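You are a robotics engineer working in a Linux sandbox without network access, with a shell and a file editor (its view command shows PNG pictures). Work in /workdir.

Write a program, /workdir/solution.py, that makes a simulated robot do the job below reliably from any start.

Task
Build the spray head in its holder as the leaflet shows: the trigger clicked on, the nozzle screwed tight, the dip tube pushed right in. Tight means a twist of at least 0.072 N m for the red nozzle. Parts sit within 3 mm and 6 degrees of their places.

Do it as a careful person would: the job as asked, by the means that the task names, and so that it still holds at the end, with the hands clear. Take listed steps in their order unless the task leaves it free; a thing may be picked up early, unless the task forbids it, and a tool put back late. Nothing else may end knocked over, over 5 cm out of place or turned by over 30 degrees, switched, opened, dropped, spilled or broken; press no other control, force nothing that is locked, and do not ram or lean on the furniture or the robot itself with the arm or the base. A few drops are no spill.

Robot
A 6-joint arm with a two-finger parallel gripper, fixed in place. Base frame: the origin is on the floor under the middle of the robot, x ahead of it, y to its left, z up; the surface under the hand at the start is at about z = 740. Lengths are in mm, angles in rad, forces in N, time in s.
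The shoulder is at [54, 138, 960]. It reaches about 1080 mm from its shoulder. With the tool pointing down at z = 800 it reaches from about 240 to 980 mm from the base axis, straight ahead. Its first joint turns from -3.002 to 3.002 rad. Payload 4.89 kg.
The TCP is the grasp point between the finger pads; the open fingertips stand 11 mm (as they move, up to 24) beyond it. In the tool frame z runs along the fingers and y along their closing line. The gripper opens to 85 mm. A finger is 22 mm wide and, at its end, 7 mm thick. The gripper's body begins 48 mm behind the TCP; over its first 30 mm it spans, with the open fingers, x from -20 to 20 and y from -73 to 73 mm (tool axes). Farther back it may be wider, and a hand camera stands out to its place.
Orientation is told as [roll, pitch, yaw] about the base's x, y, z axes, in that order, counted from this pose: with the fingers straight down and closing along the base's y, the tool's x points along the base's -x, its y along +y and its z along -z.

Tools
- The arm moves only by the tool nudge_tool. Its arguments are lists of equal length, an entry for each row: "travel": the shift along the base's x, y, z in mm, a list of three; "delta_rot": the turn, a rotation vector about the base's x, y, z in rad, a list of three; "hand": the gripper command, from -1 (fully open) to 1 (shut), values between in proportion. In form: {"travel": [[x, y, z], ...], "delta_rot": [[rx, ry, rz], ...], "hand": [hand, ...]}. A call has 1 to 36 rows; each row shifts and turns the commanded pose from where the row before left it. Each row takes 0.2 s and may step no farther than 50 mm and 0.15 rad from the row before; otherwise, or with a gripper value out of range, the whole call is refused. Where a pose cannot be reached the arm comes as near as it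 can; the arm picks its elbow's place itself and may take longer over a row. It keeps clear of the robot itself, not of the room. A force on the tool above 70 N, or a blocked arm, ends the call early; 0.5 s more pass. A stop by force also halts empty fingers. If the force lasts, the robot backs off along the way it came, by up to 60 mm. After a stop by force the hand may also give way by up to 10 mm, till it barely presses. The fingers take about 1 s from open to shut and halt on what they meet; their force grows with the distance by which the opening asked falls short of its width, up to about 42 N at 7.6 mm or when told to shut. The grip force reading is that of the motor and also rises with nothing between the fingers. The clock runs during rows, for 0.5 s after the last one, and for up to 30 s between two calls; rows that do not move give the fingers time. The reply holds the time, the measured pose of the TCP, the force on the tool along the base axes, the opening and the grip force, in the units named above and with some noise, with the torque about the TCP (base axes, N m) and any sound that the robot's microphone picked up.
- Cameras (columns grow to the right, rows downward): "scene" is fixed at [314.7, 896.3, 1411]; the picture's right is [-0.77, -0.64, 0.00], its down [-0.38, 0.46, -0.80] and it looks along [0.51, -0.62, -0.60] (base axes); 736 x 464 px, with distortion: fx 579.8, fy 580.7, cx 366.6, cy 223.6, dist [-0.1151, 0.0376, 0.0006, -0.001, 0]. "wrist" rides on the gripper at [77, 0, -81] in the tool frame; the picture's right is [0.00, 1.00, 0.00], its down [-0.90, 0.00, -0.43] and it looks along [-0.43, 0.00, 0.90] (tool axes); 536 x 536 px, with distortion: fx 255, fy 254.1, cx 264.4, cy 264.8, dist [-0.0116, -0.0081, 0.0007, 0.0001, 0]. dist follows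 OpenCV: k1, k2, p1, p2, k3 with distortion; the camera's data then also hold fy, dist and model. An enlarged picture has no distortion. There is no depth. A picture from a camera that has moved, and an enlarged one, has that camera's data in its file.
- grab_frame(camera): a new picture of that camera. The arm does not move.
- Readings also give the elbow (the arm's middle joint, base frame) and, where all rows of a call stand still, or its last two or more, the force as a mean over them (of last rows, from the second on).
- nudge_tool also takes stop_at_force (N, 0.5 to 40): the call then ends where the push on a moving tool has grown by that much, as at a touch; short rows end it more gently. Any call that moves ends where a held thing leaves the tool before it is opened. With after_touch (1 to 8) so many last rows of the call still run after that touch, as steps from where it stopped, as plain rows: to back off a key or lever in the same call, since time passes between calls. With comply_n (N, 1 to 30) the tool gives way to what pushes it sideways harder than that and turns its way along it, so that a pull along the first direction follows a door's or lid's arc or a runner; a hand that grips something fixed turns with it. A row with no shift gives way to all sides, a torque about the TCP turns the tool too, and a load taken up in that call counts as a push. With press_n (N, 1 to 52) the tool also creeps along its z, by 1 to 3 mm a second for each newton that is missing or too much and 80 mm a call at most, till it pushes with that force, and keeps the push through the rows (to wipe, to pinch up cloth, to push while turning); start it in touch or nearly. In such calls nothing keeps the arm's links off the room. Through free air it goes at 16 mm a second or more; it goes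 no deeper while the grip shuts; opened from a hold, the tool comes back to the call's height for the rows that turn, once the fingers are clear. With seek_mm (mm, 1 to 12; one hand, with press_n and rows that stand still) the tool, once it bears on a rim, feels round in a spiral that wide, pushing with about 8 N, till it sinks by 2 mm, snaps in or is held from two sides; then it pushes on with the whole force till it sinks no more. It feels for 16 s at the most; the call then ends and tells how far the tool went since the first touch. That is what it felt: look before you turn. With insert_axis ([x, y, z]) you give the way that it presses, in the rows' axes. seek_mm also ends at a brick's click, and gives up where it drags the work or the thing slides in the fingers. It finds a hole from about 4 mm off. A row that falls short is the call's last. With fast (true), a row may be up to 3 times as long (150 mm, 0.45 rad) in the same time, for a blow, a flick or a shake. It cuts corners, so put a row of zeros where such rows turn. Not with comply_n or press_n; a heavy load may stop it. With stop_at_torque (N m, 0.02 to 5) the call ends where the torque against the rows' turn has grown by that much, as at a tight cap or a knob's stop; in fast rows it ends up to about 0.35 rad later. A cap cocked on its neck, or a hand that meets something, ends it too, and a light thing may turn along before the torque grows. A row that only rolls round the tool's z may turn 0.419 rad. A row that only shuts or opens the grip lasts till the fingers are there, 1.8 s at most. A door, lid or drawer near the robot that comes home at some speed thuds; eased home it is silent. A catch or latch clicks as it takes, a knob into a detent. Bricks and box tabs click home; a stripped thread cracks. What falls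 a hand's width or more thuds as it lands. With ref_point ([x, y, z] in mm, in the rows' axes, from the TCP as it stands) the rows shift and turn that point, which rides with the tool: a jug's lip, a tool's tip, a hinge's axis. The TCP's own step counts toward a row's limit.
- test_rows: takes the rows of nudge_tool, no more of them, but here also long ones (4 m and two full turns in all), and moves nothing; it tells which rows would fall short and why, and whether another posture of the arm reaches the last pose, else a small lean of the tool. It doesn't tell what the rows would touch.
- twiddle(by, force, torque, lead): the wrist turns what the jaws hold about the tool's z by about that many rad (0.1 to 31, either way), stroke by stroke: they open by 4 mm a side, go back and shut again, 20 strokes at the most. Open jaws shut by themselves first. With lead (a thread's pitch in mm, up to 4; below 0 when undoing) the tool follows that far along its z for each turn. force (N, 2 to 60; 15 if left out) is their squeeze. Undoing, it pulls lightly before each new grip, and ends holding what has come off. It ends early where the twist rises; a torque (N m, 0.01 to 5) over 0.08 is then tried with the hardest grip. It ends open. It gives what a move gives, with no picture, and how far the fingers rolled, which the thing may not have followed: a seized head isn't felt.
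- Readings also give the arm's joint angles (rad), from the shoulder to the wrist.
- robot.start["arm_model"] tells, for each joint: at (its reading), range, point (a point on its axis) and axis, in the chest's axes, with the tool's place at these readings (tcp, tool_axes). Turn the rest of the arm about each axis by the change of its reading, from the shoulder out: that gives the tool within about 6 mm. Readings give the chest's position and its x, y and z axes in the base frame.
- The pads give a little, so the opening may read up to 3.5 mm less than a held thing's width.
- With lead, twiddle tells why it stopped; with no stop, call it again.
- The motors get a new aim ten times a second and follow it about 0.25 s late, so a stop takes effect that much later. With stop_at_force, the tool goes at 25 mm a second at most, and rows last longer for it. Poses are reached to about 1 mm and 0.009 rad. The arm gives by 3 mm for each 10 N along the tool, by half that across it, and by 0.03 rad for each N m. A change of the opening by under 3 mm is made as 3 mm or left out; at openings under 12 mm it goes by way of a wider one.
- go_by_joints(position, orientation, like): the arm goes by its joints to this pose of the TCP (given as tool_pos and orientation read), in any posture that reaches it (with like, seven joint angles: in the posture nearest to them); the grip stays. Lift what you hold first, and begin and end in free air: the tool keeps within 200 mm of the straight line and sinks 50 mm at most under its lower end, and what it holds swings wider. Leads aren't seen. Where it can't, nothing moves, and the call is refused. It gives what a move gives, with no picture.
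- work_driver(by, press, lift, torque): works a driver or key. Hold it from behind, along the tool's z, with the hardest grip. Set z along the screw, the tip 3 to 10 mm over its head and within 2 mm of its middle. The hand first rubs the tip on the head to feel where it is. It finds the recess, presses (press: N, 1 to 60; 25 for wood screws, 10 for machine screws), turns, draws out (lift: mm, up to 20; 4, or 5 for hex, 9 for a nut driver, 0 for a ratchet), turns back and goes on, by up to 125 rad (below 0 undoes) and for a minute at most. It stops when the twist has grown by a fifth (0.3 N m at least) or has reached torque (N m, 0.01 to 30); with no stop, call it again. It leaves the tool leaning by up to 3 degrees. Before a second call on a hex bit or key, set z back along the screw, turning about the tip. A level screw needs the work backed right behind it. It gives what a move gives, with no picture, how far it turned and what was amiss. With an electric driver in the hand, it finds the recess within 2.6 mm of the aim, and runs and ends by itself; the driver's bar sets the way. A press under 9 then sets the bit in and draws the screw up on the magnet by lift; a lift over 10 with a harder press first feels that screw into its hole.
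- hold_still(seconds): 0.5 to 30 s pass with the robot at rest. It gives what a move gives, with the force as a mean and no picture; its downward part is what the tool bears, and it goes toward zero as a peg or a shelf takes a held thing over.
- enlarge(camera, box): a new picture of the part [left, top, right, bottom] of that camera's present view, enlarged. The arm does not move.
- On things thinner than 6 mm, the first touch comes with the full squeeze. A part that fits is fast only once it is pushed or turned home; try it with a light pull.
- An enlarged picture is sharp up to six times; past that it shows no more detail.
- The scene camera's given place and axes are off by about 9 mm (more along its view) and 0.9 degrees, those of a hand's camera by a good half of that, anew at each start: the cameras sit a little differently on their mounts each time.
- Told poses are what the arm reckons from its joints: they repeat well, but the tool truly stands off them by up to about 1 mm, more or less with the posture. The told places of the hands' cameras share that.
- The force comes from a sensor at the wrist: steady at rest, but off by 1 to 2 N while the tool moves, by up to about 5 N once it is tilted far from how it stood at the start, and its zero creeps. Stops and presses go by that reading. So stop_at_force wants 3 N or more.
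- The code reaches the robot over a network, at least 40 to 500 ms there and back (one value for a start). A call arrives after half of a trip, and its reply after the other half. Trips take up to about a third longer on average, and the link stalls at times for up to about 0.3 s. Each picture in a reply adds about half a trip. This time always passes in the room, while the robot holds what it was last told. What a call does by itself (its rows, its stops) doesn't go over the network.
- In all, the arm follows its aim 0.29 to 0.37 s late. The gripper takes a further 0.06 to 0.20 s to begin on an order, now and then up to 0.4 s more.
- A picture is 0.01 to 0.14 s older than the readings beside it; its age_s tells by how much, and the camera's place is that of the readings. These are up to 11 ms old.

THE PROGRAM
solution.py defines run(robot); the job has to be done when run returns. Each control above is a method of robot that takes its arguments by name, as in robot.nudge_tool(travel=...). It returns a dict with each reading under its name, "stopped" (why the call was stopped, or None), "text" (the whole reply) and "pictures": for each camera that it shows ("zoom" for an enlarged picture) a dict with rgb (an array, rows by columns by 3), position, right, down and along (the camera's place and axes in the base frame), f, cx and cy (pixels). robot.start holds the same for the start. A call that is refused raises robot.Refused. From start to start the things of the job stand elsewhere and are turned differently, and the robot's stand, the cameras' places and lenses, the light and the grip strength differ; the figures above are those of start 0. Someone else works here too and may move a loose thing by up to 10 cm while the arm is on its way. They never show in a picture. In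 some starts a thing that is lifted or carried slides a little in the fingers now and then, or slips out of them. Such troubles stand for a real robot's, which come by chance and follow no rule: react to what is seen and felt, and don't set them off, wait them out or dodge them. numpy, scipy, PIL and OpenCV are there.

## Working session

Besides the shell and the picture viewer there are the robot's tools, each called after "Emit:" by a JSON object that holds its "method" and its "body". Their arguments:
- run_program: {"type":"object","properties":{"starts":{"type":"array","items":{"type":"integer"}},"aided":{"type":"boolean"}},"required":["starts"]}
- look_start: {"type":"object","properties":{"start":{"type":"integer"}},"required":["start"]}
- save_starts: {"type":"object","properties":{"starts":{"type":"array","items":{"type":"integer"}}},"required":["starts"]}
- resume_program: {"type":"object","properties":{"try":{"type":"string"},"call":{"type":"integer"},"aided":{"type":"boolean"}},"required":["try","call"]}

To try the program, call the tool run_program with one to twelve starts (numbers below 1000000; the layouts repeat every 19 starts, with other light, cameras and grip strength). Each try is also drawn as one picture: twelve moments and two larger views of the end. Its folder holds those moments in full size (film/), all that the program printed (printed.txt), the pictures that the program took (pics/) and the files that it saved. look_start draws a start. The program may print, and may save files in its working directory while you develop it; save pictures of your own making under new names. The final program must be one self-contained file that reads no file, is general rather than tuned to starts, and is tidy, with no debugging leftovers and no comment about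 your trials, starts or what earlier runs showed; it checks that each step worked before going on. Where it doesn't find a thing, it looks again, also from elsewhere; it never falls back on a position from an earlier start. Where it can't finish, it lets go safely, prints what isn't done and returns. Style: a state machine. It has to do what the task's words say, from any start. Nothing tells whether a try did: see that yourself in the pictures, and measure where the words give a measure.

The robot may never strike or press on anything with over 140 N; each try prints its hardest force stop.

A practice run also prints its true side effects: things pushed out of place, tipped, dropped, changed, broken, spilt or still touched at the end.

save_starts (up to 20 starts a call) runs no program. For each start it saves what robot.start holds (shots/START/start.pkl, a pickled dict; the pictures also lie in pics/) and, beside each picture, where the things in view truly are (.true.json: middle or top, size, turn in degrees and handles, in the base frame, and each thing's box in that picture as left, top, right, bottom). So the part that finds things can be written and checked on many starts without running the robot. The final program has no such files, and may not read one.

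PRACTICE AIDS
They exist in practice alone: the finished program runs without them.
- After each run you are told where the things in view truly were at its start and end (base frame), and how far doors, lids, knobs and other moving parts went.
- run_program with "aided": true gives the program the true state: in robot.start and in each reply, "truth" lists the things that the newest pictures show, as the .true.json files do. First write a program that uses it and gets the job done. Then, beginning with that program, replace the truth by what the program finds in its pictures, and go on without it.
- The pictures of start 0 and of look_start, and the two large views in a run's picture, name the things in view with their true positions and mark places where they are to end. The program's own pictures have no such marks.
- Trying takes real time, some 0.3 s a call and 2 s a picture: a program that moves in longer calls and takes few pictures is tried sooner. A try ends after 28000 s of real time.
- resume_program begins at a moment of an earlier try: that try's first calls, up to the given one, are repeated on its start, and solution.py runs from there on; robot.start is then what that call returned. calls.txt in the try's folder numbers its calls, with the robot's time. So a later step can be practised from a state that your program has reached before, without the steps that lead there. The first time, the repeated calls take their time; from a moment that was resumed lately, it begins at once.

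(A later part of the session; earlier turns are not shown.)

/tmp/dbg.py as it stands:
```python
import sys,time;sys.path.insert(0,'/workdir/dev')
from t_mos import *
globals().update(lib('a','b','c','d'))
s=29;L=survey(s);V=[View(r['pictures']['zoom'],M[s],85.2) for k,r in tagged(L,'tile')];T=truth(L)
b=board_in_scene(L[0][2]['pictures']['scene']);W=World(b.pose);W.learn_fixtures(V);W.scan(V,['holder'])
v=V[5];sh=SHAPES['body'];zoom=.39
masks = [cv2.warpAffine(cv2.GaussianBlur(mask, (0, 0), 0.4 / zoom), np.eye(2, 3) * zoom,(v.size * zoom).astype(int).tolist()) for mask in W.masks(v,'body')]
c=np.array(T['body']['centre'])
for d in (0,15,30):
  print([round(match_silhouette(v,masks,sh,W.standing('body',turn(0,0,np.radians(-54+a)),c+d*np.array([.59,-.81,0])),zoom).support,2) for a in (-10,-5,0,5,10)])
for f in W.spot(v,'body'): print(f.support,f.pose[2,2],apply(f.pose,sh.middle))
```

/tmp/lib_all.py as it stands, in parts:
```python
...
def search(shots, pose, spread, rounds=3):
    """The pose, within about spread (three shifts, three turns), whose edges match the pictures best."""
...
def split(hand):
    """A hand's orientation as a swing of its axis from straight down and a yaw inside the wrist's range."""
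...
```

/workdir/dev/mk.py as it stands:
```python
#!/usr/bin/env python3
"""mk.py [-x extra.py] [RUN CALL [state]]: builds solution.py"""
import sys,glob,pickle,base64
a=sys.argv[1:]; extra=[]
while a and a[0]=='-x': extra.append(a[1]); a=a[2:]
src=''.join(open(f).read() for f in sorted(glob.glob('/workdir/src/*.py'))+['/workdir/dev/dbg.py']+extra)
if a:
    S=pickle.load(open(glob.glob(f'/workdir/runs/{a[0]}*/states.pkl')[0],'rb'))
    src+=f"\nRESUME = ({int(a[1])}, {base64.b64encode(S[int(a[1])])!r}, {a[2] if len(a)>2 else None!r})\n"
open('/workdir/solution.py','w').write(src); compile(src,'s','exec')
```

```bash
cd /workdir; cut -c1-200 runs/045_start125/debug.txt; sed -n 1,60p runs/040_start125/debug.txt | cut -c1-200
```

```text
[427] STATE lay_tube tube t=802 cpu=2
[429] setback: a move fell short (None)
[429] STATE recover tube t=807 cpu=2
[430] STATE find tube t=812 cpu=2
[433]   scan tube [] TRUE [496.0, 163.0, 754.0] yaw -109.0 tilt 2
[435]   scan tube [] TRUE [496.0, 163.0, 754.0] yaw -109.0 tilt 2
[437]   scan tube [] TRUE [496.0, 163.0, 754.0] yaw -109.0 tilt 2
[437] setback: the tube is not where it was
[437] STATE recover tube t=824 cpu=4
[438] STATE find tube t=826 cpu=4
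[438] STATE search_head tube t=826 cpu=4
[444] perch tube 53 [673.3  305.45 780.7 ] TRUE [496.0, 163.0, 754.0] yaw -109.0 tilt 2
[450]   examine ['-1.56(0.32/-0.9/-7)', '-1.34(0.28/-0.9/-4)', '-1.80(0.26/-0.9/-10)', '-0.92(0.42/-0.9/7)', '-3.71(0.80/0.8/-32)', '-5.76(0.46/1.0/-48)']
[450] study tube 0.423 [668.02 353.87 889.83] x->125.4 z[-0.082 -0.492 -0.867] middle [661.81 316.46 823.97] TRUE [496.0, 163.0, 754.0] yaw -109.0 tilt 2
[450] STATE survey tube t=840 cpu=10
[462]   scan tube ['0.71+0.83@[497. 163.]', '0.69+0.91@[497. 162.]', '0.68+0.93@[496. 162.]', '0.66+0.94@[496. 162.]', '0.63+0.87@[497. 162.]'] TRUE [496.0, 163.0, 754.0] yaw -109.0 tilt 2
[462] survey {'board': array([613., 271., 759.]), 'leaflet': array([936., 262., 873.]), 'holder': array([638., 264., 772.]), 'body': array([653., 314., 810.]), 'spring': array([653., 314., 801.]), 'pi
[462] STATE find tube t=860 cpu=13
[469]   examine ['0.49(0.89/0.0/0)', '-0.60(0.57/-0.1/-8)', '0.50(0.90/0.0/0)', '0.51(0.89/0.0/0)']
[469] study tube 0.894 [521.01 234.29 752.09] x->-26.2 z[-0.321 -0.947  0.023] middle [496.6  162.34 753.87] TRUE [496.0, 163.0, 754.0] yaw -109.0 tilt 2
[469] STATE plan tube t=870 cpu=21
[469] plan True 1 6.373 15 [505.43 188.36 774.  ] x->-108.7 z[-0.007 -0.022 -1.   ] 6.443 [-20.77   0.    49.  ] x->78.5 z[ 1. -0. -0.]
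[469] STATE pick tube t=870 cpu=21
[472] confirm tube False 0.95 [-0.1  -0.66  0.  ] -0.002
[472] line up [-0.19 -0.63  0.  ] [ 0. -0. -0.]
[476] gripped 6.0 of 6 short 0.0 standoff 15 [ 0.2  0.4 -0.4] [-0.05, 0.03, 0.02]
[477] STATE carry tube t=891 cpu=21
[479] in hand tube 0.8 [-0.4  -0.04 -0.  ] [-0.  0. -0.]
[479] in hand tube 0.76 [ 0.46 -0.09  0.69] [ 0.01 -0.03 -0.  ]
[483] in hand tube 0.55 [ 0.72 -0.03  0.  ] [0. 0. 0.]
[483] in hand tube 0.74 [ 0.82 -0.06  1.83] [-0.   -0.07 -0.  ]
[484] confirm holder False 0.9 [-0.07 -0.06 -0.  ] 0.004
[484] line up [ 0.69  2.08 -0.04] [-0.06  0.02  0.  ]
[487] in hand tube 0.73 [ 0.01 -0.01  0.  ] [0.01 0.   0.  ]
[487] in hand tube 0.74 [ 0.01 -0.    0.03] [ 0. -0.  0.]
[488] confirm holder False 0.96 [-0.1 -0.1 -0. ] 0.001
[488] line up [ 0.05 -0.13  0.  ] [0.   0.01 0.  ]
[489] STATE lay_tube tube t=903 cpu=23
[492] lay 0 0.0 [0.2 0.3 0.5]
[492] STATE insert tube t=909 cpu=23
[494] insert 0 0 0 out 2.581 [ 0.3 -0.4 -0.4]
[494] STATE push_tube tube t=915 cpu=23
[495] press [0.  0.9 0. ] -0.304 [ 0.   0.  -0.6] [-0.02, 0.01, 0.0] 6.0
[496] press [-0.7  1.7  0.1] 2.046 [-0.5 -2.3 -0.2] [-0.02, 0.06, 0.01] 6.0
[497] press [-0.5  1.9  0.3] 3.46 [-1.1 -3.6 -0.2] [-0.01, 0.03, 0.01] 6.0
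[498] press [-0.3  2.   0.6] 6.468 [-1.9 -6.5  0.4] [-0.02, 0.05, 0.01] 6.0
[499] press [-0.3  2.1  0.5] 6.399 [-2.  -6.4  0.3] [-0.02, 0.02, 0.01] 6.0
[500] press [-0.1  2.3  1. ] 9.022 [-2.8 -8.9  0.6] [-0.07, 0.06, 0.02] 6.0
[501] STATE release tube t=922 cpu=24
[503] STATE inspect tube t=926 cpu=24
[510] base 0.875 [-0.07 -0.11  0.  ] -0.001
[510] AFTER tube 0.883 0.75 [ 0.54 -0.02] [-0.1] 0.001 True TRUE [625.0, 217.0, 789.0] yaw -106.0 tilt 0 TRUE [652.0, 314.0, 809.0] yaw -106.0 tilt 0
[510] STATE find  t=936 cpu=26
[510] STATE finish  t=936 cpu=26
[514] FINAL body 0.843 0.702 TRUE [652.0, 314.0, 809.0] yaw -106.0 tilt 0
[514] FINAL trigger 0.839 0.635 TRUE [650.0, 307.0, 834.0] yaw -106.0 tilt 0
[514] FINAL nozzle 0.925 0.749 TRUE [658.0, 339.0, 844.0] yaw -142.0 tilt 0
[514] FINAL TRUE [637.0, 264.0, 772.0] yaw -106.0 tilt 0 TRUE [625.0, 217.0, 789.0] yaw -106.0 tilt 0
[245] STATE find trigger t=436 cpu=2
[245] STATE search_head trigger t=436 cpu=2
[251] perch trigger 720 [642.85 274.73 814.7 ] TRUE [648.0, 300.0, 823.0] yaw -104.0 tilt 45
[257]   examine ['0.25(0.86/0.7/55)', '-0.35(0.34/0.2/37)', '-0.38(0.29/-0.1/41)', '-0.38(0.32/0.4/38)', '-0.06(0.58/-1.0/52)', '-1.94(0.22/1.0/39)']
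[257] study trigger 0.857 [654.58 324.9  827.47] x->-104.1 z[-0.181 -0.681  0.71 ] middle [648.24 300.23 823.32] TRUE [648.0, 300.0, 823.0] yaw -104.0 tilt 45
[257] STATE plan trigger t=451 cpu=7
[257] plan True 0 0.173 28.7 [650.96 311.63 852.68] x->75.9 z[ 0.181  0.681 -0.71 ] 3.014 [-8.   -0.   27.58] x->-180.0 z[ 0.  0. -1.]
[257] STATE pick trigger t=451 cpu=8
[260] confirm trigger False 0.91 [-0.4  -1.04 -0.  ] 0.003
[260] line up [-0.32 -1.07  0.  ] [-0.  0.  0.]
[264] gripped 23.1 of 23.2 short 0.0 standoff 23 [-1.3  0.3  0.1] [-0.02, -0.13, -0.18]
[265] STATE carry trigger t=472 cpu=8
[266] in hand trigger 0.83 [1.26 0.12 0.  ] [ 0. -0. -0.]
[266] in hand trigger 0.85 [ 0.16 -0.07  1.01] [ 0.   -0.01 -0.  ]
[269] in hand trigger 0.79 [ 0.01 -0.06  0.  ] [-0.01 -0.   -0.  ]
[269] in hand trigger 0.79 [-0.89 -0.21  0.8 ] [-0.02 -0.01 -0.  ]
[270] confirm body True 0.88 [-0.54 -0.06  0.  ] 0.0
[270] line up [-0.28 -0.15  0.  ] [ 0.    0.01 -0.  ]
[271] STATE insert trigger t=480 cpu=9
[273]   stopped: stopped in row 36: the force on the tool changed by as much as was asked; the commanded pose now lies on the row's line, as far along as the tool got
[275] insert 0 0 0 out 1.603 [-0.1 -0.1  2.4]
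[275] STATE click_trigger trigger t=491 cpu=9
[276] press [0. 0. 0.] 1.9 [-0.2 -0.2  4.3] [0.04, 0.12, 0.01] 22.8
[277] press [ 0.1  0.1 -0.1] 4.101 [-0.7 -0.5  6.5] [0.07, 0.13, 0.01] 22.8
[278] press [ 0.3  0.2 -0.2] 8.402 [-1.4 -0.5 10.8] [0.03, 0.19, 0.01] 22.8
[279] press [ 0.4  0.4 -0.3] 10.702 [-1.5 -0.7 13.1] [0.02, 0.25, 0.01] 22.8
[280] press [ 0.5  0.7 -0.4] 14.201 [-1.7  0.7 16.6] [0.05, 0.27, 0.02] 22.8
[281]   TEXT heard: snap
[281] press [ 0.5  0.6 -1.4] 15.005 [-3.8 -1.  17.4] [0.02, 0.27, 0.0] 22.8
[282] STATE release trigger t=498 cpu=9
[284] STATE inspect trigger t=502 cpu=9
[291] base 0.894 [ 0.67 -0.27 -0.  ] 0.001
[291] AFTER trigger 0.789 0.637 [-0.01 -0.12] [-0.41] 0.009 True TRUE [650.0, 306.0, 834.0] yaw -106.0 tilt 0 TRUE [652.0, 314.0, 809.0] yaw -106.0 tilt 0
[291] STATE find pin t=513 cpu=10
[298]   examine ['0.26(0.69/1.0/1)', '0.23(0.65/-1.0/1)', '0.24(0.67/1.0/1)', '0.23(0.67/1.0/1)']
[298] study pin 0.686 [665.76  54.11 748.7 ] x->114.9 z[-0.  0.  1.] middle [665.76  54.11 758.7 ] TRUE [666.0, 54.0, 759.0] yaw -133.0 tilt 0
[298] STATE plan pin t=522 cpu=13
[298] plan True 0 6.996 17.0 [665.76  54.11 788.31] x->171.9 z[ 0. -0. -1.] 2.992 [ 0.   -0.   39.61] x->-56.4 z[-0.  0. -1.]
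[298] STATE pick pin t=522 cpu=13
[301] confirm pin False 0.84 [ 0.86 -0.1   0.  ] 0.0
[301] line up [ 0.86 -0.1   0.  ] [0. 0. 0.]
[305] gripped 8.0 of 8.0 short 0.0 standoff 15 [ 0.8 -0.1  0.1] [0.0, 0.11, 0.0]
[306] STATE carry pin t=536 cpu=14
[307] in hand pin 0.87 [ 0.44 -0.14 -0.  ] [ 0.01 -0.    0.  ]
[307] in hand pin 0.85 [ 0.19 -0.18  0.39] [0.01 0.01 0.  ]
[310] in hand pin 0.84 [ 0.01 -0.02 -0.  ] [0. 0. 0.]
[310] in hand pin 0.57 [-0.71 -0.07 -0.83] [-0.01 -0.17 -0.  ]
[311] confirm body True 0.96 [-0.06 -0.03  0.  ] 0.0
[311] line up [-0.05 -0.04 -0.  ] [0. 0. 0.]
[312] STATE insert pin t=544 cpu=14
[315] insert 0 0 0 out -0.858 [0.  0.1 0.4]
[315] STATE release pin t=552 cpu=14
[317] STATE inspect pin t=555 cpu=14
[324] base 0.678 [-0.18 -0.04 -0.  ] 0.007
[324] AFTER pin 0.738 0.594 [-0.36  0.1 ] [-0.09] 0.004 False TRUE [659.0, 338.0, 841.0] yaw -107.0 tilt 0 TRUE [652.0, 314.0, 809.0] yaw -106.0 tilt 0
[324] STATE find nozzle t=565 cpu=16
[331]   examine ['0.53(0.94/0.0/-0)', '0.17(0.60/-0.0/-0)', '-0.48(0.34/0.6/-5)', '-0.41(0.28/-0.6/-4)', '-0.58(0.27/-0.9/-5)', '0.53(0.95/0.0/-0)', '0.53(0.95/0.0/-0)']
[331] study nozzle 0.951 [752.49  -8.7  750.5 ] x->91.0 z[1.    0.017 0.   ] middle [763.49  -8.52 750.5 ] TRUE [763.0, -8.0, 750.0] yaw -89.0 tilt 90
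[331] STATE plan nozzle t=574 cpu=20
[331] plan False 9 6.89 30.0 [763.49  -8.52 769.18] x->-179.0 z[ 0.  0. -1.] 10.453 [562.71  87.68 777.88] x->180.0 z[ 0.  0. -1.]
```

```bash
cd /workdir; cat > /tmp/st.py <<'EOF'
import glob,re,os
for d in sorted(glob.glob('runs/0[2-4]*')):
    f=d+'/debug.txt'
    if not os.path.exists(f): f=d+'/printed.txt'
    L=open(f).read().splitlines()
    idx=[i for i,l in enumerate(L) if 'STATE lay_tube' in l]
    for i in idx:
        hand=[l for l in L[max(0,i-14):i] if 'in hand tube' in l][-4:]
        if len(hand)<4: continue
        ins=[]
        for l in L[i+1:]:
            if 'STATE' in l and 'insert' not in l: break
            m=re.search(r'\] insert (\S+) (\S+) \S+ out (\S+)',l)
            if m: ins.append((float(m[1]),float(m[2]),round(float(m[3]))))
        def p(l):
            m=re.search(r'tube (\S+) \[(.*?)\] \[(.*?)\]',l); return float(m[1]),[float(x) for x in m[2].split()],[float(x) for x in m[3].split()]
        h=[p(l) for l in hand]
        print(d[5:],'firm %.2f slid %.2f ry %+.2f | firm %.2f slid %.2f ry %+.2f dx %+.1f'%(h[0][0],h[1][0],h[1][2][1],h[2][0],h[3][0],h[3][2][1],h[3][1][0]),len(ins),ins[-1:] )
EOF
python3 /tmp/st.py | sort -k14 -n | awk '{print}' | tail -150
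```

```text
042_start223 firm 0.75 slid 0.71 ry -0.04 | firm 0.68 slid 0.66 ry -0.06 dx +0.3 1 [(0.0, 0.0, 3)]
023_start53 firm 0.74 slid 0.64 ry -0.03 | firm 0.74 slid 0.59 ry -0.05 dx +0.9 1 [(0.0, 0.0, 3)]
023_start42 firm 0.81 slid 0.69 ry -0.04 | firm 0.81 slid 0.71 ry -0.04 dx +1.1 1 [(0.0, 0.0, 3)]
024_start52 firm 0.67 slid 0.60 ry -0.04 | firm 0.72 slid 0.68 ry -0.04 dx +1.0 1 [(0.0, 0.0, 3)]
027_start73 firm 0.56 slid 0.84 ry -0.03 | firm 0.83 slid 0.70 ry -0.04 dx +0.9 1 [(0.0, 0.0, 3)]
028_start90 firm 0.76 slid 0.62 ry -0.03 | firm 0.75 slid 0.69 ry -0.04 dx +1.0 1 [(0.0, 0.0, 3)]
030_start94 firm 0.80 slid 0.67 ry -0.04 | firm 0.82 slid 0.66 ry -0.04 dx +1.0 1 [(0.0, 0.0, 3)]
030_start95 firm 0.77 slid 0.66 ry -0.04 | firm 0.76 slid 0.65 ry -0.04 dx +1.0 1 [(0.0, 0.0, 3)]
030_start96 firm 0.77 slid 0.70 ry -0.04 | firm 0.76 slid 0.70 ry -0.04 dx +0.7 1 [(0.0, 0.0, 3)]
035_start115 firm 0.76 slid 0.73 ry -0.04 | firm 0.75 slid 0.75 ry -0.04 dx -0.2 1 [(0.0, 0.0, 3)]
035_start118 firm 0.80 slid 0.60 ry -0.02 | firm 0.74 slid 0.67 ry -0.04 dx +0.8 8 [(1.8, 0.4, 3)]
042_start216 firm 0.78 slid 0.71 ry -0.04 | firm 0.71 slid 0.69 ry -0.04 dx +0.8 1 [(0.0, 0.0, 2)]
024_start39 firm 0.75 slid 0.60 ry -0.03 | firm 0.74 slid 0.53 ry -0.03 dx -0.1 1 [(0.0, 0.0, 2)]
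024_start41 firm 0.80 slid 0.69 ry -0.03 | firm 0.78 slid 0.70 ry -0.03 dx +0.8 1 [(0.0, 0.0, 3)]
024_start57 firm 0.78 slid 0.61 ry -0.03 | firm 0.84 slid 0.81 ry -0.03 dx +0.1 1 [(0.0, 0.0, 3)]
025_start62 firm 0.73 slid 0.59 ry -0.03 | firm 0.70 slid 0.71 ry -0.03 dx -0.1 1 [(0.0, 0.0, 2)]
025_start68 firm 0.69 slid 0.66 ry -0.03 | firm 0.70 slid 0.66 ry -0.03 dx -0.4 1 [(0.0, 0.0, 2)]
027_start71 firm 0.80 slid 0.71 ry -0.03 | firm 0.81 slid 0.70 ry -0.03 dx +0.7 1 [(0.0, 0.0, 3)]
027_start74 firm 0.84 slid 0.73 ry -0.03 | firm 0.82 slid 0.59 ry -0.03 dx +0.9 1 [(0.0, 0.0, 3)]
027_start75 firm 0.73 slid 0.55 ry -0.03 | firm 0.74 slid 0.67 ry -0.03 dx -0.1 1 [(0.0, 0.0, 3)]
027_start76 firm 0.75 slid 0.64 ry -0.03 | firm 0.78 slid 0.72 ry -0.03 dx +0.7 1 [(0.0, 0.0, 3)]
028_start80 firm 0.81 slid 0.58 ry -0.03 | firm 0.79 slid 0.63 ry -0.03 dx +1.1 1 [(0.0, 0.0, 3)]
028_start82 firm 0.74 slid 0.51 ry -0.03 | firm 0.76 slid 0.56 ry -0.03 dx +1.0 1 [(0.0, 0.0, 3)]
028_start86 firm 0.71 slid 0.57 ry -0.03 | firm 0.73 slid 0.70 ry -0.03 dx -0.1 1 [(0.0, 0.0, 3)]
028_start87 firm 0.84 slid 0.77 ry -0.03 | firm 0.82 slid 0.73 ry -0.03 dx +1.1 1 [(0.0, 0.0, 2)]
028_start91 firm 0.61 slid 0.60 ry -0.02 | firm 0.67 slid 0.64 ry -0.03 dx +0.1 9 [(-1.8, -0.4, 3)]
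029_start91 firm 0.77 slid 0.73 ry -0.03 | firm 0.78 slid 0.72 ry -0.03 dx +0.0 5 [(-1.0, 0.0, 3)]
030_start102 firm 0.86 slid 0.73 ry -0.03 | firm 0.82 slid 0.70 ry -0.03 dx +0.9 1 [(0.0, 0.0, 3)]
030_start103 firm 0.76 slid 0.85 ry +0.00 | firm 0.82 slid 0.69 ry -0.03 dx +0.7 1 [(0.0, 0.0, 2)]
030_start109 firm 0.65 slid 0.83 ry -0.02 | firm 0.82 slid 0.73 ry -0.03 dx +1.2 1 [(0.0, 0.0, 2)]
030_start92 firm 0.78 slid 0.49 ry -0.03 | firm 0.77 slid 0.60 ry -0.03 dx +1.1 1 [(0.0, 0.0, 3)]
030_start93 firm 0.68 slid 0.60 ry -0.03 | firm 0.73 slid 0.70 ry -0.03 dx -0.5 1 [(0.0, 0.0, 2)]
032_start200 firm 0.73 slid 0.81 ry +0.01 | firm 0.81 slid 0.70 ry -0.03 dx +0.7 1 [(0.0, 0.0, 3)]
032_start210 firm 0.70 slid 0.52 ry -0.03 | firm 0.69 slid 0.69 ry -0.03 dx -0.1 1 [(0.0, 0.0, 3)]
035_start120 firm 0.75 slid 0.72 ry -0.03 | firm 0.74 slid 0.72 ry -0.03 dx +0.8 1 [(0.0, 0.0, 2)]
035_start122 firm 0.85 slid 0.82 ry -0.00 | firm 0.82 slid 0.69 ry -0.03 dx +0.6 1 [(0.0, 0.0, 2)]
037_start124 firm 0.75 slid 0.59 ry -0.03 | firm 0.75 slid 0.72 ry -0.03 dx +0.5 1 [(0.0, 0.0, 2)]
037_start132 firm 0.77 slid 0.69 ry -0.03 | firm 0.76 slid 0.65 ry -0.03 dx +0.8 1 [(0.0, 0.0, 3)]
040_start125 firm 0.80 slid 0.75 ry -0.03 | firm 0.77 slid 0.73 ry -0.03 dx +0.7 8 [(1.8, 0.4, 3)]
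041_start130 firm 0.76 slid 0.67 ry -0.03 | firm 0.75 slid 0.58 ry -0.03 dx +0.7 1 [(0.0, 0.0, 3)]
042_start215 firm 0.78 slid 0.66 ry -0.02 | firm 0.77 slid 0.78 ry -0.03 dx +1.0 1 [(0.0, 0.0, 3)]
042_start217 firm 0.74 slid 0.76 ry -0.03 | firm 0.71 slid 0.58 ry -0.03 dx +1.2 1 [(0.0, 0.0, 3)]
042_start219 firm 0.81 slid 0.81 ry -0.03 | firm 0.79 slid 0.73 ry -0.03 dx +1.1 1 [(0.0, 0.0, 2)]
023_start46 firm 0.80 slid 0.83 ry -0.01 | firm 0.79 slid 0.62 ry -0.02 dx +0.8 1 [(0.0, 0.0, 2)]
023_start51 firm 0.72 slid 0.74 ry -0.02 | firm 0.72 slid 0.65 ry -0.02 dx -0.9 1 [(0.0, 0.0, 3)]
024_start54 firm 0.74 slid 0.52 ry -0.02 | firm 0.75 slid 0.59 ry -0.02 dx +0.9 1 [(0.0, 0.0, 3)]
024_start55 firm 0.76 slid 0.70 ry -0.02 | firm 0.75 slid 0.49 ry -0.02 dx -0.2 1 [(0.0, 0.0, 3)]
024_start59 firm 0.76 slid 0.72 ry -0.02 | firm 0.75 slid 0.67 ry -0.02 dx -0.1 1 [(0.0, 0.0, 3)]
027_start72 firm 0.72 slid 0.70 ry -0.02 | firm 0.74 slid 0.70 ry -0.02 dx -0.1 1 [(0.0, 0.0, 3)]
028_start78 firm 0.79 slid 0.65 ry -0.02 | firm 0.77 slid 0.66 ry -0.02 dx +0.7 1 [(0.0, 0.0, 3)]
028_start81 firm 0.83 slid 0.72 ry -0.02 | firm 0.82 slid 0.75 ry -0.02 dx +1.0 1 [(0.0, 0.0, 3)]
028_start88 firm 0.66 slid 0.63 ry -0.02 | firm 0.65 slid 0.63 ry -0.02 dx +0.2 1 [(0.0, 0.0, 3)]
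030_start97 firm 0.75 slid 0.53 ry -0.02 | firm 0.81 slid 0.60 ry -0.02 dx +0.8 1 [(0.0, 0.0, 3)]
030_start98 firm 0.69 slid 0.70 ry -0.02 | firm 0.67 slid 0.69 ry -0.02 dx -0.3 1 [(0.0, 0.0, 3)]
030_start99 firm 0.82 slid 0.73 ry -0.02 | firm 0.82 slid 0.77 ry -0.02 dx -0.3 1 [(0.0, 0.0, 3)]
035_start111 firm 0.81 slid 0.55 ry -0.02 | firm 0.81 slid 0.66 ry -0.02 dx +0.8 1 [(0.0, 0.0, 3)]
035_start112 firm 0.79 slid 0.72 ry -0.02 | firm 0.78 slid 0.69 ry -0.02 dx +0.5 1 [(0.0, 0.0, 3)]
035_start119 firm 0.75 slid 0.74 ry -0.03 | firm 0.73 slid 0.75 ry -0.02 dx +0.8 1 [(0.0, 0.0, 2)]
036_start114 firm 0.75 slid 0.55 ry -0.03 | firm 0.74 slid 0.74 ry -0.02 dx +0.6 1 [(0.0, 0.0, 3)]
037_start123 firm 0.77 slid 0.55 ry -0.02 | firm 0.76 slid 0.71 ry -0.02 dx +0.8 1 [(0.0, 0.0, 3)]
037_start129 firm 0.81 slid 0.70 ry -0.02 | firm 0.84 slid 0.56 ry -0.02 dx +0.6 1 [(0.0, 0.0, 3)]
037_start134 firm 0.74 slid 0.62 ry -0.02 | firm 0.76 slid 0.74 ry -0.02 dx -0.2 1 [(0.0, 0.0, 3)]
042_start213 firm 0.76 slid 0.46 ry -0.03 | firm 0.74 slid 0.53 ry -0.02 dx +0.5 1 [(0.0, 0.0, 3)]
027_start84 firm 0.74 slid 0.85 ry -0.01 | firm 0.68 slid 0.69 ry -0.01 dx +0.4 1 [(0.0, 0.0, 3)]
035_start113 firm 0.82 slid 0.48 ry -0.03 | firm 0.81 slid 0.61 ry -0.01 dx +0.3 1 [(0.0, 0.0, 3)]
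042_start218 firm 0.73 slid 0.71 ry -0.01 | firm 0.78 slid 0.68 ry -0.01 dx +0.6 1 [(0.0, 0.0, 3)]
042_start221 firm 0.68 slid 0.74 ry -0.01 | firm 0.69 slid 0.72 ry -0.01 dx -0.2 4 [(1.0, 0.0, 5)]
023_start47 firm 0.50 slid 0.68 ry -0.02 | firm 0.66 slid 0.66 ry +0.00 dx -0.0 1 [(0.0, 0.0, 3)]
023_start50 firm 0.57 slid 0.66 ry +0.00 | firm 0.65 slid 0.74 ry +0.00 dx +0.2 1 [(0.0, 0.0, 2)]
023_start51 firm 0.67 slid 0.82 ry -0.03 | firm 0.72 slid 0.57 ry +0.00 dx -0.0 1 [(0.0, 0.0, 3)]
023_start56 firm 0.75 slid 0.81 ry -0.04 | firm 0.76 slid 0.82 ry +0.00 dx -0.3 1 [(0.0, 0.0, 3)]
025_start60 firm 0.52 slid 0.55 ry +0.00 | firm 0.53 slid 0.61 ry -0.00 dx +0.0 1 [(0.0, 0.0, 3)]
026_start61 firm 0.71 slid 0.74 ry -0.03 | firm 0.69 slid 0.68 ry -0.00 dx -0.0 1 [(0.0, 0.0, 3)]
027_start70 firm 0.66 slid 0.80 ry -0.02 | firm 0.62 slid 0.61 ry +0.00 dx -0.0 1 [(0.0, 0.0, 3)]
027_start83 firm 0.63 slid 0.67 ry -0.03 | firm 0.61 slid 0.63 ry -0.00 dx +0.0 1 [(0.0, 0.0, 3)]
028_start79 firm 0.68 slid 0.71 ry -0.03 | firm 0.65 slid 0.59 ry +0.01 dx -0.0 1 [(0.0, 0.0, 2)]
028_start85 firm 0.81 slid 0.83 ry +0.01 | firm 0.82 slid 0.83 ry +0.01 dx -0.1 1 [(0.0, 0.0, 3)]
028_start89 firm 0.68 slid 0.69 ry -0.02 | firm 0.67 slid 0.71 ry +0.01 dx -0.0 1 [(0.0, 0.0, 2)]
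030_start110 firm 0.82 slid 0.81 ry -0.04 | firm 0.82 slid 0.82 ry +0.00 dx -0.1 1 [(0.0, 0.0, 3)]
034_start210 firm 0.70 slid 0.77 ry -0.03 | firm 0.77 slid 0.78 ry -0.00 dx +0.0 1 [(0.0, 0.0, 3)]
035_start116 firm 0.53 slid 0.82 ry -0.03 | firm 0.75 slid 0.63 ry +0.02 dx -0.4 1 [(0.0, 0.0, 3)]
035_start117 firm 0.72 slid 0.70 ry +0.00 | firm 0.72 slid 0.71 ry +0.00 dx -0.0 1 [(0.0, 0.0, 3)]
035_start121 firm 0.61 slid 0.74 ry -0.02 | firm 0.69 slid 0.68 ry +0.00 dx -0.0 1 [(0.0, 0.0, 3)]
037_start126 firm 0.70 slid 0.72 ry -0.03 | firm 0.70 slid 0.70 ry +0.00 dx -0.0 1 [(0.0, 0.0, 2)]
037_start128 firm 0.57 slid 0.68 ry -0.02 | firm 0.71 slid 0.73 ry -0.00 dx +0.0 1 [(0.0, 0.0, 3)]
037_start133 firm 0.72 slid 0.85 ry +0.03 | firm 0.84 slid 0.83 ry -0.00 dx +0.0 1 [(0.0, 0.0, 3)]
039_start112 firm 0.78 slid 0.75 ry -0.01 | firm 0.79 slid 0.75 ry +0.02 dx +0.3 1 [(0.0, 0.0, 3)]
042_start212 firm 0.63 slid 0.74 ry -0.01 | firm 0.70 slid 0.70 ry +0.00 dx -0.0 1 [(0.0, 0.0, 3)]
042_start214 firm 0.72 slid 0.77 ry -0.03 | firm 0.71 slid 0.70 ry +0.00 dx -0.0 1 [(0.0, 0.0, 3)]
042_start222 firm 0.78 slid 0.88 ry -0.02 | firm 0.63 slid 0.54 ry -0.00 dx +0.0 1 [(0.0, 0.0, 3)]
045_start125 firm 0.55 slid 0.74 ry -0.07 | firm 0.73 slid 0.74 ry -0.00 dx +0.0 1 [(0.0, 0.0, 3)]
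```

```bash
cd /workdir; python3 dev/final.py; python3 dev/mk.py
```

```text
1865 lines ['tr(', 'tr(']
```

Emit:
{"method": "run_program", "body": {"starts": [220,224,225,226,227,228,229,230,231,232,233,234]}}

```text
start 220: the program ran to its end; ended at 810 s after 397 calls; force stops 0; side effects: none; picture: runs/046_start220/film.png
truly, at the start (base frame, mm): spray head holder middle [637.0, 264.0, 772.0], turned -106.0 degrees; pump body middle [717.0, 513.0, 785.0], turned 84.0 degrees; steel spring middle [595.0, 17.0, 756.0], turned -142.0 degrees; blue piston middle [589.0, 119.0, 761.0], turned -30.0 degrees; orange swirl pin middle [665.0, 54.0, 759.0], turned -133.0 degrees; white dip tube middle [496.0, 163.0, 754.0], turned -109.0 degrees; green trigger middle [576.0, 440.0, 757.0], turned -53.0 degrees; red nozzle middle [763.0, -8.0, 750.0], turned -89.0 degrees; blue work board middle [612.0, 272.0, 755.0], turned -91.0 degrees
truly, at the end (base frame, mm): spray head holder middle [638.0, 264.0, 772.0], turned -106.0 degrees; pump body middle [652.0, 314.0, 809.0], turned -105.0 degrees; white dip tube middle [624.0, 217.0, 789.0], turned -106.0 degrees; green trigger middle [650.0, 307.0, 834.0], turned -106.0 degrees; red nozzle middle [659.0, 338.0, 844.0], turned 176.0 degrees; blue work board middle [612.0, 272.0, 755.0], turned -91.0 degrees; leaflet middle [933.0, 263.0, 873.0], turned -82.0 degrees
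setback: the trigger is not home
setback: the nozzle has moved
done: the spray head is built

start 224: the program ran to its end; ended at 623 s after 323 calls; force stops 0; side effects: none; picture: runs/046_start224/film.png
truly, at the start (base frame, mm): spray head holder middle [638.0, 353.0, 772.0], turned -91.0 degrees; pump body middle [715.0, 501.0, 785.0], turned 173.0 degrees; steel spring middle [505.0, 106.0, 756.0], turned -100.0 degrees; blue piston middle [723.0, 231.0, 761.0], turned -24.0 degrees; orange swirl pin middle [491.0, 301.0, 759.0], turned 6.0 degrees; white dip tube middle [475.0, 204.0, 750.0], turned 76.0 degrees; green trigger middle [549.0, 557.0, 757.0], turned -165.0 degrees; red nozzle middle [738.0, 107.0, 760.0], turned 74.0 degrees; blue work board middle [618.0, 354.0, 755.0], turned -91.0 degrees
truly, at the end (base frame, mm): spray head holder middle [638.0, 354.0, 772.0], turned -91.0 degrees; pump body middle [639.0, 406.0, 809.0], turned -91.0 degrees; blue piston middle [639.0, 408.0, 819.0], turned 49.0 degrees; white dip tube middle [637.0, 305.0, 789.0], turned -91.0 degrees; green trigger middle [638.0, 399.0, 834.0], turned -91.0 degrees; red nozzle middle [639.0, 431.0, 844.0], turned 71.0 degrees; blue work board middle [618.0, 354.0, 755.0], turned -91.0 degrees; leaflet middle [907.0, 302.0, 873.0], turned -100.0 degrees
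setback: the spring has moved
done: the spray head is built

start 225: the program ran to its end; ended at 760 s after 345 calls; force stops 0; side effects: none; picture: runs/046_start225/film.png
truly, at the start (base frame, mm): spray head holder middle [628.0, 261.0, 772.0], turned 38.0 degrees; pump body middle [643.0, 516.0, 785.0], turned 120.0 degrees; steel spring middle [769.0, 16.0, 746.0], turned -95.0 degrees; blue piston middle [493.0, 187.0, 761.0], turned 160.0 degrees; orange swirl pin middle [627.0, 109.0, 759.0], turned -138.0 degrees; white dip tube middle [495.0, 72.0, 754.0], turned 98.0 degrees; green trigger middle [536.0, 436.0, 757.0], turned 6.0 degrees; red nozzle middle [715.0, 10.0, 760.0], turned -1.0 degrees
truly, at the end (base frame, mm): spray head holder middle [628.0, 261.0, 772.0], turned 38.0 degrees; pump body middle [588.0, 228.0, 809.0], turned 38.0 degrees; blue piston middle [587.0, 228.0, 819.0], turned -179.0 degrees; white dip tube middle [667.0, 291.0, 789.0], turned 38.0 degrees; green trigger middle [593.0, 233.0, 834.0], turned 38.0 degrees; red nozzle middle [568.0, 213.0, 844.0], turned -16.0 degrees; blue work board middle [623.0, 256.0, 755.0], turned -93.0 degrees; leaflet middle [924.0, 257.0, 873.0], turned -96.0 degrees
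done: the spray head is built

start 226: the program ran to its end; ended at 909 s after 432 calls; force stops 0; side effects: none; picture: runs/046_start226/film.png
truly, at the start (base frame, mm): spray head holder middle [740.0, 370.0, 772.0], turned -90.0 degrees; pump body middle [810.0, 650.0, 785.0], turned 76.0 degrees; steel spring middle [867.0, 322.0, 747.0], turned 105.0 degrees; blue piston middle [701.0, 168.0, 761.0], turned -13.0 degrees; orange swirl pin middle [645.0, 224.0, 759.0], turned 41.0 degrees; white dip tube middle [568.0, 195.0, 745.0], turned -91.0 degrees; green trigger middle [682.0, 533.0, 757.0], turned 65.0 degrees; red nozzle middle [841.0, 126.0, 760.0], turned -147.0 degrees
truly, at the end (base frame, mm): spray head holder middle [740.0, 370.0, 772.0], turned -90.0 degrees; pump body middle [740.0, 423.0, 809.0], turned -90.0 degrees; blue piston middle [740.0, 424.0, 819.0], turned 71.0 degrees; white dip tube middle [740.0, 322.0, 789.0], turned -90.0 degrees; green trigger middle [740.0, 415.0, 834.0], turned -90.0 degrees; red nozzle middle [740.0, 448.0, 844.0], turned -150.0 degrees; blue work board middle [720.0, 370.0, 755.0], turned -90.0 degrees; leaflet middle [1010.0, 340.0, 873.0], turned -96.0 degrees
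setback: the trigger is not home
done: the spray head is built

start 227: the program ran to its end; ended at 857 s after 372 calls; force stops 0; side effects: none; picture: runs/046_start227/film.png
truly, at the start (base frame, mm): spray head holder middle [657.0, 324.0, 772.0], turned 85.0 degrees; pump body middle [732.0, 589.0, 785.0], turned -26.0 degrees; steel spring middle [550.0, 69.0, 756.0], turned -13.0 degrees; blue piston middle [460.0, 176.0, 747.0], turned -88.0 degrees; orange swirl pin middle [489.0, 237.0, 759.0], turned -39.0 degrees; white dip tube middle [537.0, 118.0, 754.0], turned 13.0 degrees; green trigger middle [537.0, 445.0, 757.0], turned -58.0 degrees; red nozzle middle [734.0, 77.0, 760.0], turned 145.0 degrees
truly, at the end (base frame, mm): spray head holder middle [657.0, 323.0, 772.0], turned 85.0 degrees; pump body middle [653.0, 271.0, 809.0], turned 85.0 degrees; blue piston middle [652.0, 270.0, 819.0], turned -31.0 degrees; white dip tube middle [661.0, 372.0, 789.0], turned 85.0 degrees; green trigger middle [653.0, 279.0, 834.0], turned 85.0 degrees; red nozzle middle [651.0, 246.0, 844.0], turned 128.0 degrees; leaflet middle [878.0, 270.0, 873.0], turned -89.0 degrees; blue work board middle [620.0, 320.0, 755.0], turned -90.0 degrees
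done: the spray head is built

start 228: the program ran to its end; ended at 783 s after 353 calls; force stops 0; side effects: none; picture: runs/046_start228/film.png
truly, at the start (base frame, mm): spray head holder middle [768.0, 337.0, 772.0], turned 44.0 degrees; pump body middle [829.0, 519.0, 785.0], turned -112.0 degrees; steel spring middle [850.0, 79.0, 756.0], turned 36.0 degrees; blue piston middle [605.0, 269.0, 761.0], turned -31.0 degrees; orange swirl pin middle [779.0, 202.0, 759.0], turned 38.0 degrees; white dip tube middle [679.0, 194.0, 757.0], turned -170.0 degrees; green trigger middle [705.0, 527.0, 757.0], turned 171.0 degrees; red nozzle middle [810.0, 110.0, 760.0], turned -90.0 degrees; blue work board middle [720.0, 370.0, 755.0], turned -90.0 degrees
truly, at the end (base frame, mm): spray head holder middle [768.0, 337.0, 772.0], turned 44.0 degrees; pump body middle [730.0, 301.0, 809.0], turned 44.0 degrees; blue piston middle [729.0, 300.0, 819.0], turned -1.0 degrees; white dip tube middle [802.0, 371.0, 789.0], turned 44.0 degrees; green trigger middle [735.0, 306.0, 834.0], turned 44.0 degrees; red nozzle middle [712.0, 283.0, 844.0], turned -105.0 degrees; blue work board middle [720.0, 370.0, 755.0], turned -90.0 degrees; leaflet middle [997.0, 462.0, 873.0], turned -93.0 degrees
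setback: the part has left the fingers
done: the spray head is built

start 229: the program ran to its end; ended at 764 s after 352 calls; force stops 0; side effects: none; picture: runs/046_start229/film.png
truly, at the start (base frame, mm): spray head holder middle [586.0, 299.0, 772.0], turned 125.0 degrees; pump body middle [741.0, 481.0, 785.0], turned 73.0 degrees; steel spring middle [636.0, -9.0, 756.0], turned 131.0 degrees; blue piston middle [742.0, 185.0, 761.0], turned -160.0 degrees; orange swirl pin middle [672.0, 77.0, 759.0], turned -151.0 degrees; white dip tube middle [539.0, 62.0, 762.0], turned 46.0 degrees; green trigger middle [572.0, 468.0, 757.0], turned -12.0 degrees; red nozzle middle [743.0, 1.0, 760.0], turned -143.0 degrees; blue work board middle [620.0, 270.0, 755.0], turned -90.0 degrees; leaflet middle [907.0, 234.0, 873.0], turned -84.0 degrees
truly, at the end (base frame, mm): spray head holder middle [587.0, 299.0, 772.0], turned 125.0 degrees; pump body middle [617.0, 256.0, 809.0], turned 125.0 degrees; blue piston middle [618.0, 256.0, 819.0], turned 137.0 degrees; white dip tube middle [559.0, 339.0, 789.0], turned 125.0 degrees; green trigger middle [613.0, 262.0, 834.0], turned 125.0 degrees; red nozzle middle [632.0, 236.0, 844.0], turned -140.0 degrees; blue work board middle [620.0, 270.0, 755.0], turned -90.0 degrees; leaflet middle [907.0, 234.0, 873.0], turned -84.0 degrees
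setback: the piston has moved
done: the spray head is built

start 230: the program ran to its end; ended at 725 s after 285 calls; force stops 0; side effects: none; picture: runs/046_start230/film.png
truly, at the start (base frame, mm): spray head holder middle [735.0, 361.0, 772.0], turned 93.0 degrees; pump body middle [815.0, 511.0, 785.0], turned 16.0 degrees; steel spring middle [666.0, 44.0, 756.0], turned 173.0 degrees; blue piston middle [844.0, 228.0, 761.0], turned -86.0 degrees; orange swirl pin middle [696.0, 94.0, 759.0], turned 144.0 degrees; white dip tube middle [585.0, 76.0, 752.0], turned 120.0 degrees; green trigger middle [689.0, 532.0, 757.0], turned -165.0 degrees; red nozzle middle [789.0, 52.0, 760.0], turned 165.0 degrees
truly, at the end (base frame, mm): spray head holder middle [735.0, 360.0, 772.0], turned 94.0 degrees; pump body middle [739.0, 308.0, 809.0], turned 93.0 degrees; blue piston middle [739.0, 307.0, 819.0], turned -17.0 degrees; white dip tube middle [732.0, 409.0, 789.0], turned 94.0 degrees; green trigger middle [738.0, 316.0, 834.0], turned 93.0 degrees; red nozzle middle [740.0, 283.0, 844.0], turned 162.0 degrees; blue work board middle [720.0, 320.0, 755.0], turned -90.0 degrees; leaflet middle [1031.0, 340.0, 873.0], turned -95.0 degrees
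done: the spray head is built

start 231: the program ran to its end; ended at 764 s after 351 calls; force stops 0; side effects: none; picture: runs/046_start231/film.png
truly, at the start (base frame, mm): spray head holder middle [590.0, 320.0, 772.0], turned -90.0 degrees; pump body middle [584.0, 638.0, 785.0], turned 101.0 degrees; steel spring middle [718.0, 302.0, 746.0], turned 132.0 degrees; blue piston middle [549.0, 135.0, 761.0], turned 53.0 degrees; orange swirl pin middle [702.0, 252.0, 759.0], turned -17.0 degrees; white dip tube middle [489.0, 179.0, 766.0], turned 82.0 degrees; green trigger middle [495.0, 513.0, 765.0], turned -90.0 degrees; red nozzle middle [725.0, 16.0, 750.0], turned -114.0 degrees
truly, at the end (base frame, mm): spray head holder middle [590.0, 320.0, 772.0], turned -90.0 degrees; pump body middle [591.0, 373.0, 809.0], turned -90.0 degrees; white dip tube middle [590.0, 272.0, 789.0], turned -90.0 degrees; green trigger middle [591.0, 365.0, 834.0], turned -90.0 degrees; red nozzle middle [591.0, 398.0, 844.0], turned -112.0 degrees; blue work board middle [570.0, 320.0, 755.0], turned -90.0 degrees; leaflet middle [851.0, 344.0, 873.0], turned -97.0 degrees
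done: the spray head is built

start 232: the program ran to its end; ended at 707 s after 308 calls; force stops 0; side effects: none; picture: runs/046_start232/film.png
truly, at the start (base frame, mm): spray head holder middle [620.0, 342.0, 772.0], turned 89.0 degrees; pump body middle [713.0, 656.0, 785.0], turned 51.0 degrees; steel spring middle [587.0, 94.0, 756.0], turned -96.0 degrees; blue piston middle [754.0, 179.0, 761.0], turned 113.0 degrees; orange swirl pin middle [506.0, 288.0, 759.0], turned -90.0 degrees; white dip tube middle [517.0, 158.0, 752.0], turned 175.0 degrees; green trigger middle [593.0, 599.0, 757.0], turned 132.0 degrees; red nozzle middle [722.0, 124.0, 760.0], turned 89.0 degrees
truly, at the end (base frame, mm): spray head holder middle [621.0, 342.0, 772.0], turned 89.0 degrees; pump body middle [620.0, 289.0, 809.0], turned 89.0 degrees; blue piston middle [620.0, 288.0, 819.0], turned 176.0 degrees; white dip tube middle [622.0, 390.0, 789.0], turned 89.0 degrees; green trigger middle [620.0, 297.0, 834.0], turned 89.0 degrees; red nozzle middle [619.0, 264.0, 844.0], turned 85.0 degrees; blue work board middle [620.0, 370.0, 755.0], turned -90.0 degrees; leaflet middle [925.0, 454.0, 873.0], turned -98.0 degrees
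done: the spray head is built

start 233: the program ran to its end; ended at 812 s after 418 calls; force stops 0; side effects: none; picture: runs/046_start233/film.png
truly, at the start (base frame, mm): spray head holder middle [574.0, 315.0, 772.0], turned -61.0 degrees; pump body middle [607.0, 584.0, 785.0], turned -18.0 degrees; steel spring middle [457.0, 68.0, 756.0], turned -154.0 degrees; blue piston middle [481.0, 130.0, 761.0], turned -3.0 degrees; orange swirl pin middle [492.0, 96.0, 759.0], turned 115.0 degrees; white dip tube middle [466.0, 173.0, 752.0], turned -174.0 degrees; green trigger middle [523.0, 514.0, 757.0], turned 165.0 degrees; red nozzle middle [728.0, 58.0, 750.0], turned 89.0 degrees; blue work board middle [565.0, 317.0, 755.0], turned -90.0 degrees
truly, at the end (base frame, mm): spray head holder middle [574.0, 315.0, 772.0], turned -61.0 degrees; pump body middle [548.0, 361.0, 809.0], turned -61.0 degrees; blue piston middle [547.0, 362.0, 819.0], turned -52.0 degrees; white dip tube middle [598.0, 273.0, 789.0], turned -61.0 degrees; green trigger middle [551.0, 355.0, 834.0], turned -61.0 degrees; red nozzle middle [535.0, 383.0, 844.0], turned 103.0 degrees; blue work board middle [565.0, 317.0, 755.0], turned -90.0 degrees; leaflet middle [866.0, 402.0, 873.0], turned -95.0 degrees
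setback: the nozzle has moved
done: the spray head is built

start 234: the program ran to its end; ended at 628 s after 324 calls; force stops 0; side effects: none; picture: runs/046_start234/film.png
truly, at the start (base frame, mm): spray head holder middle [634.0, 350.0, 772.0], turned 36.0 degrees; pump body middle [639.0, 610.0, 785.0], turned 179.0 degrees; steel spring middle [610.0, 44.0, 756.0], turned 6.0 degrees; blue piston middle [741.0, 159.0, 761.0], turned -18.0 degrees; orange swirl pin middle [602.0, 115.0, 759.0], turned -53.0 degrees; white dip tube middle [541.0, 182.0, 754.0], turned -172.0 degrees; green trigger middle [529.0, 554.0, 757.0], turned 81.0 degrees; red nozzle middle [672.0, 70.0, 760.0], turned 20.0 degrees; blue work board middle [613.0, 321.0, 755.0], turned -90.0 degrees
truly, at the end (base frame, mm): spray head holder middle [634.0, 350.0, 772.0], turned 36.0 degrees; pump body middle [592.0, 319.0, 809.0], turned 35.0 degrees; blue piston middle [591.0, 318.0, 819.0], turned 6.0 degrees; white dip tube middle [674.0, 378.0, 789.0], turned 36.0 degrees; green trigger middle [598.0, 323.0, 834.0], turned 35.0 degrees; red nozzle middle [572.0, 305.0, 844.0], turned 26.0 degrees; blue work board middle [613.0, 321.0, 755.0], turned -90.0 degrees; leaflet middle [891.0, 269.0, 873.0], turned -84.0 degrees
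done: the spray head is built
```

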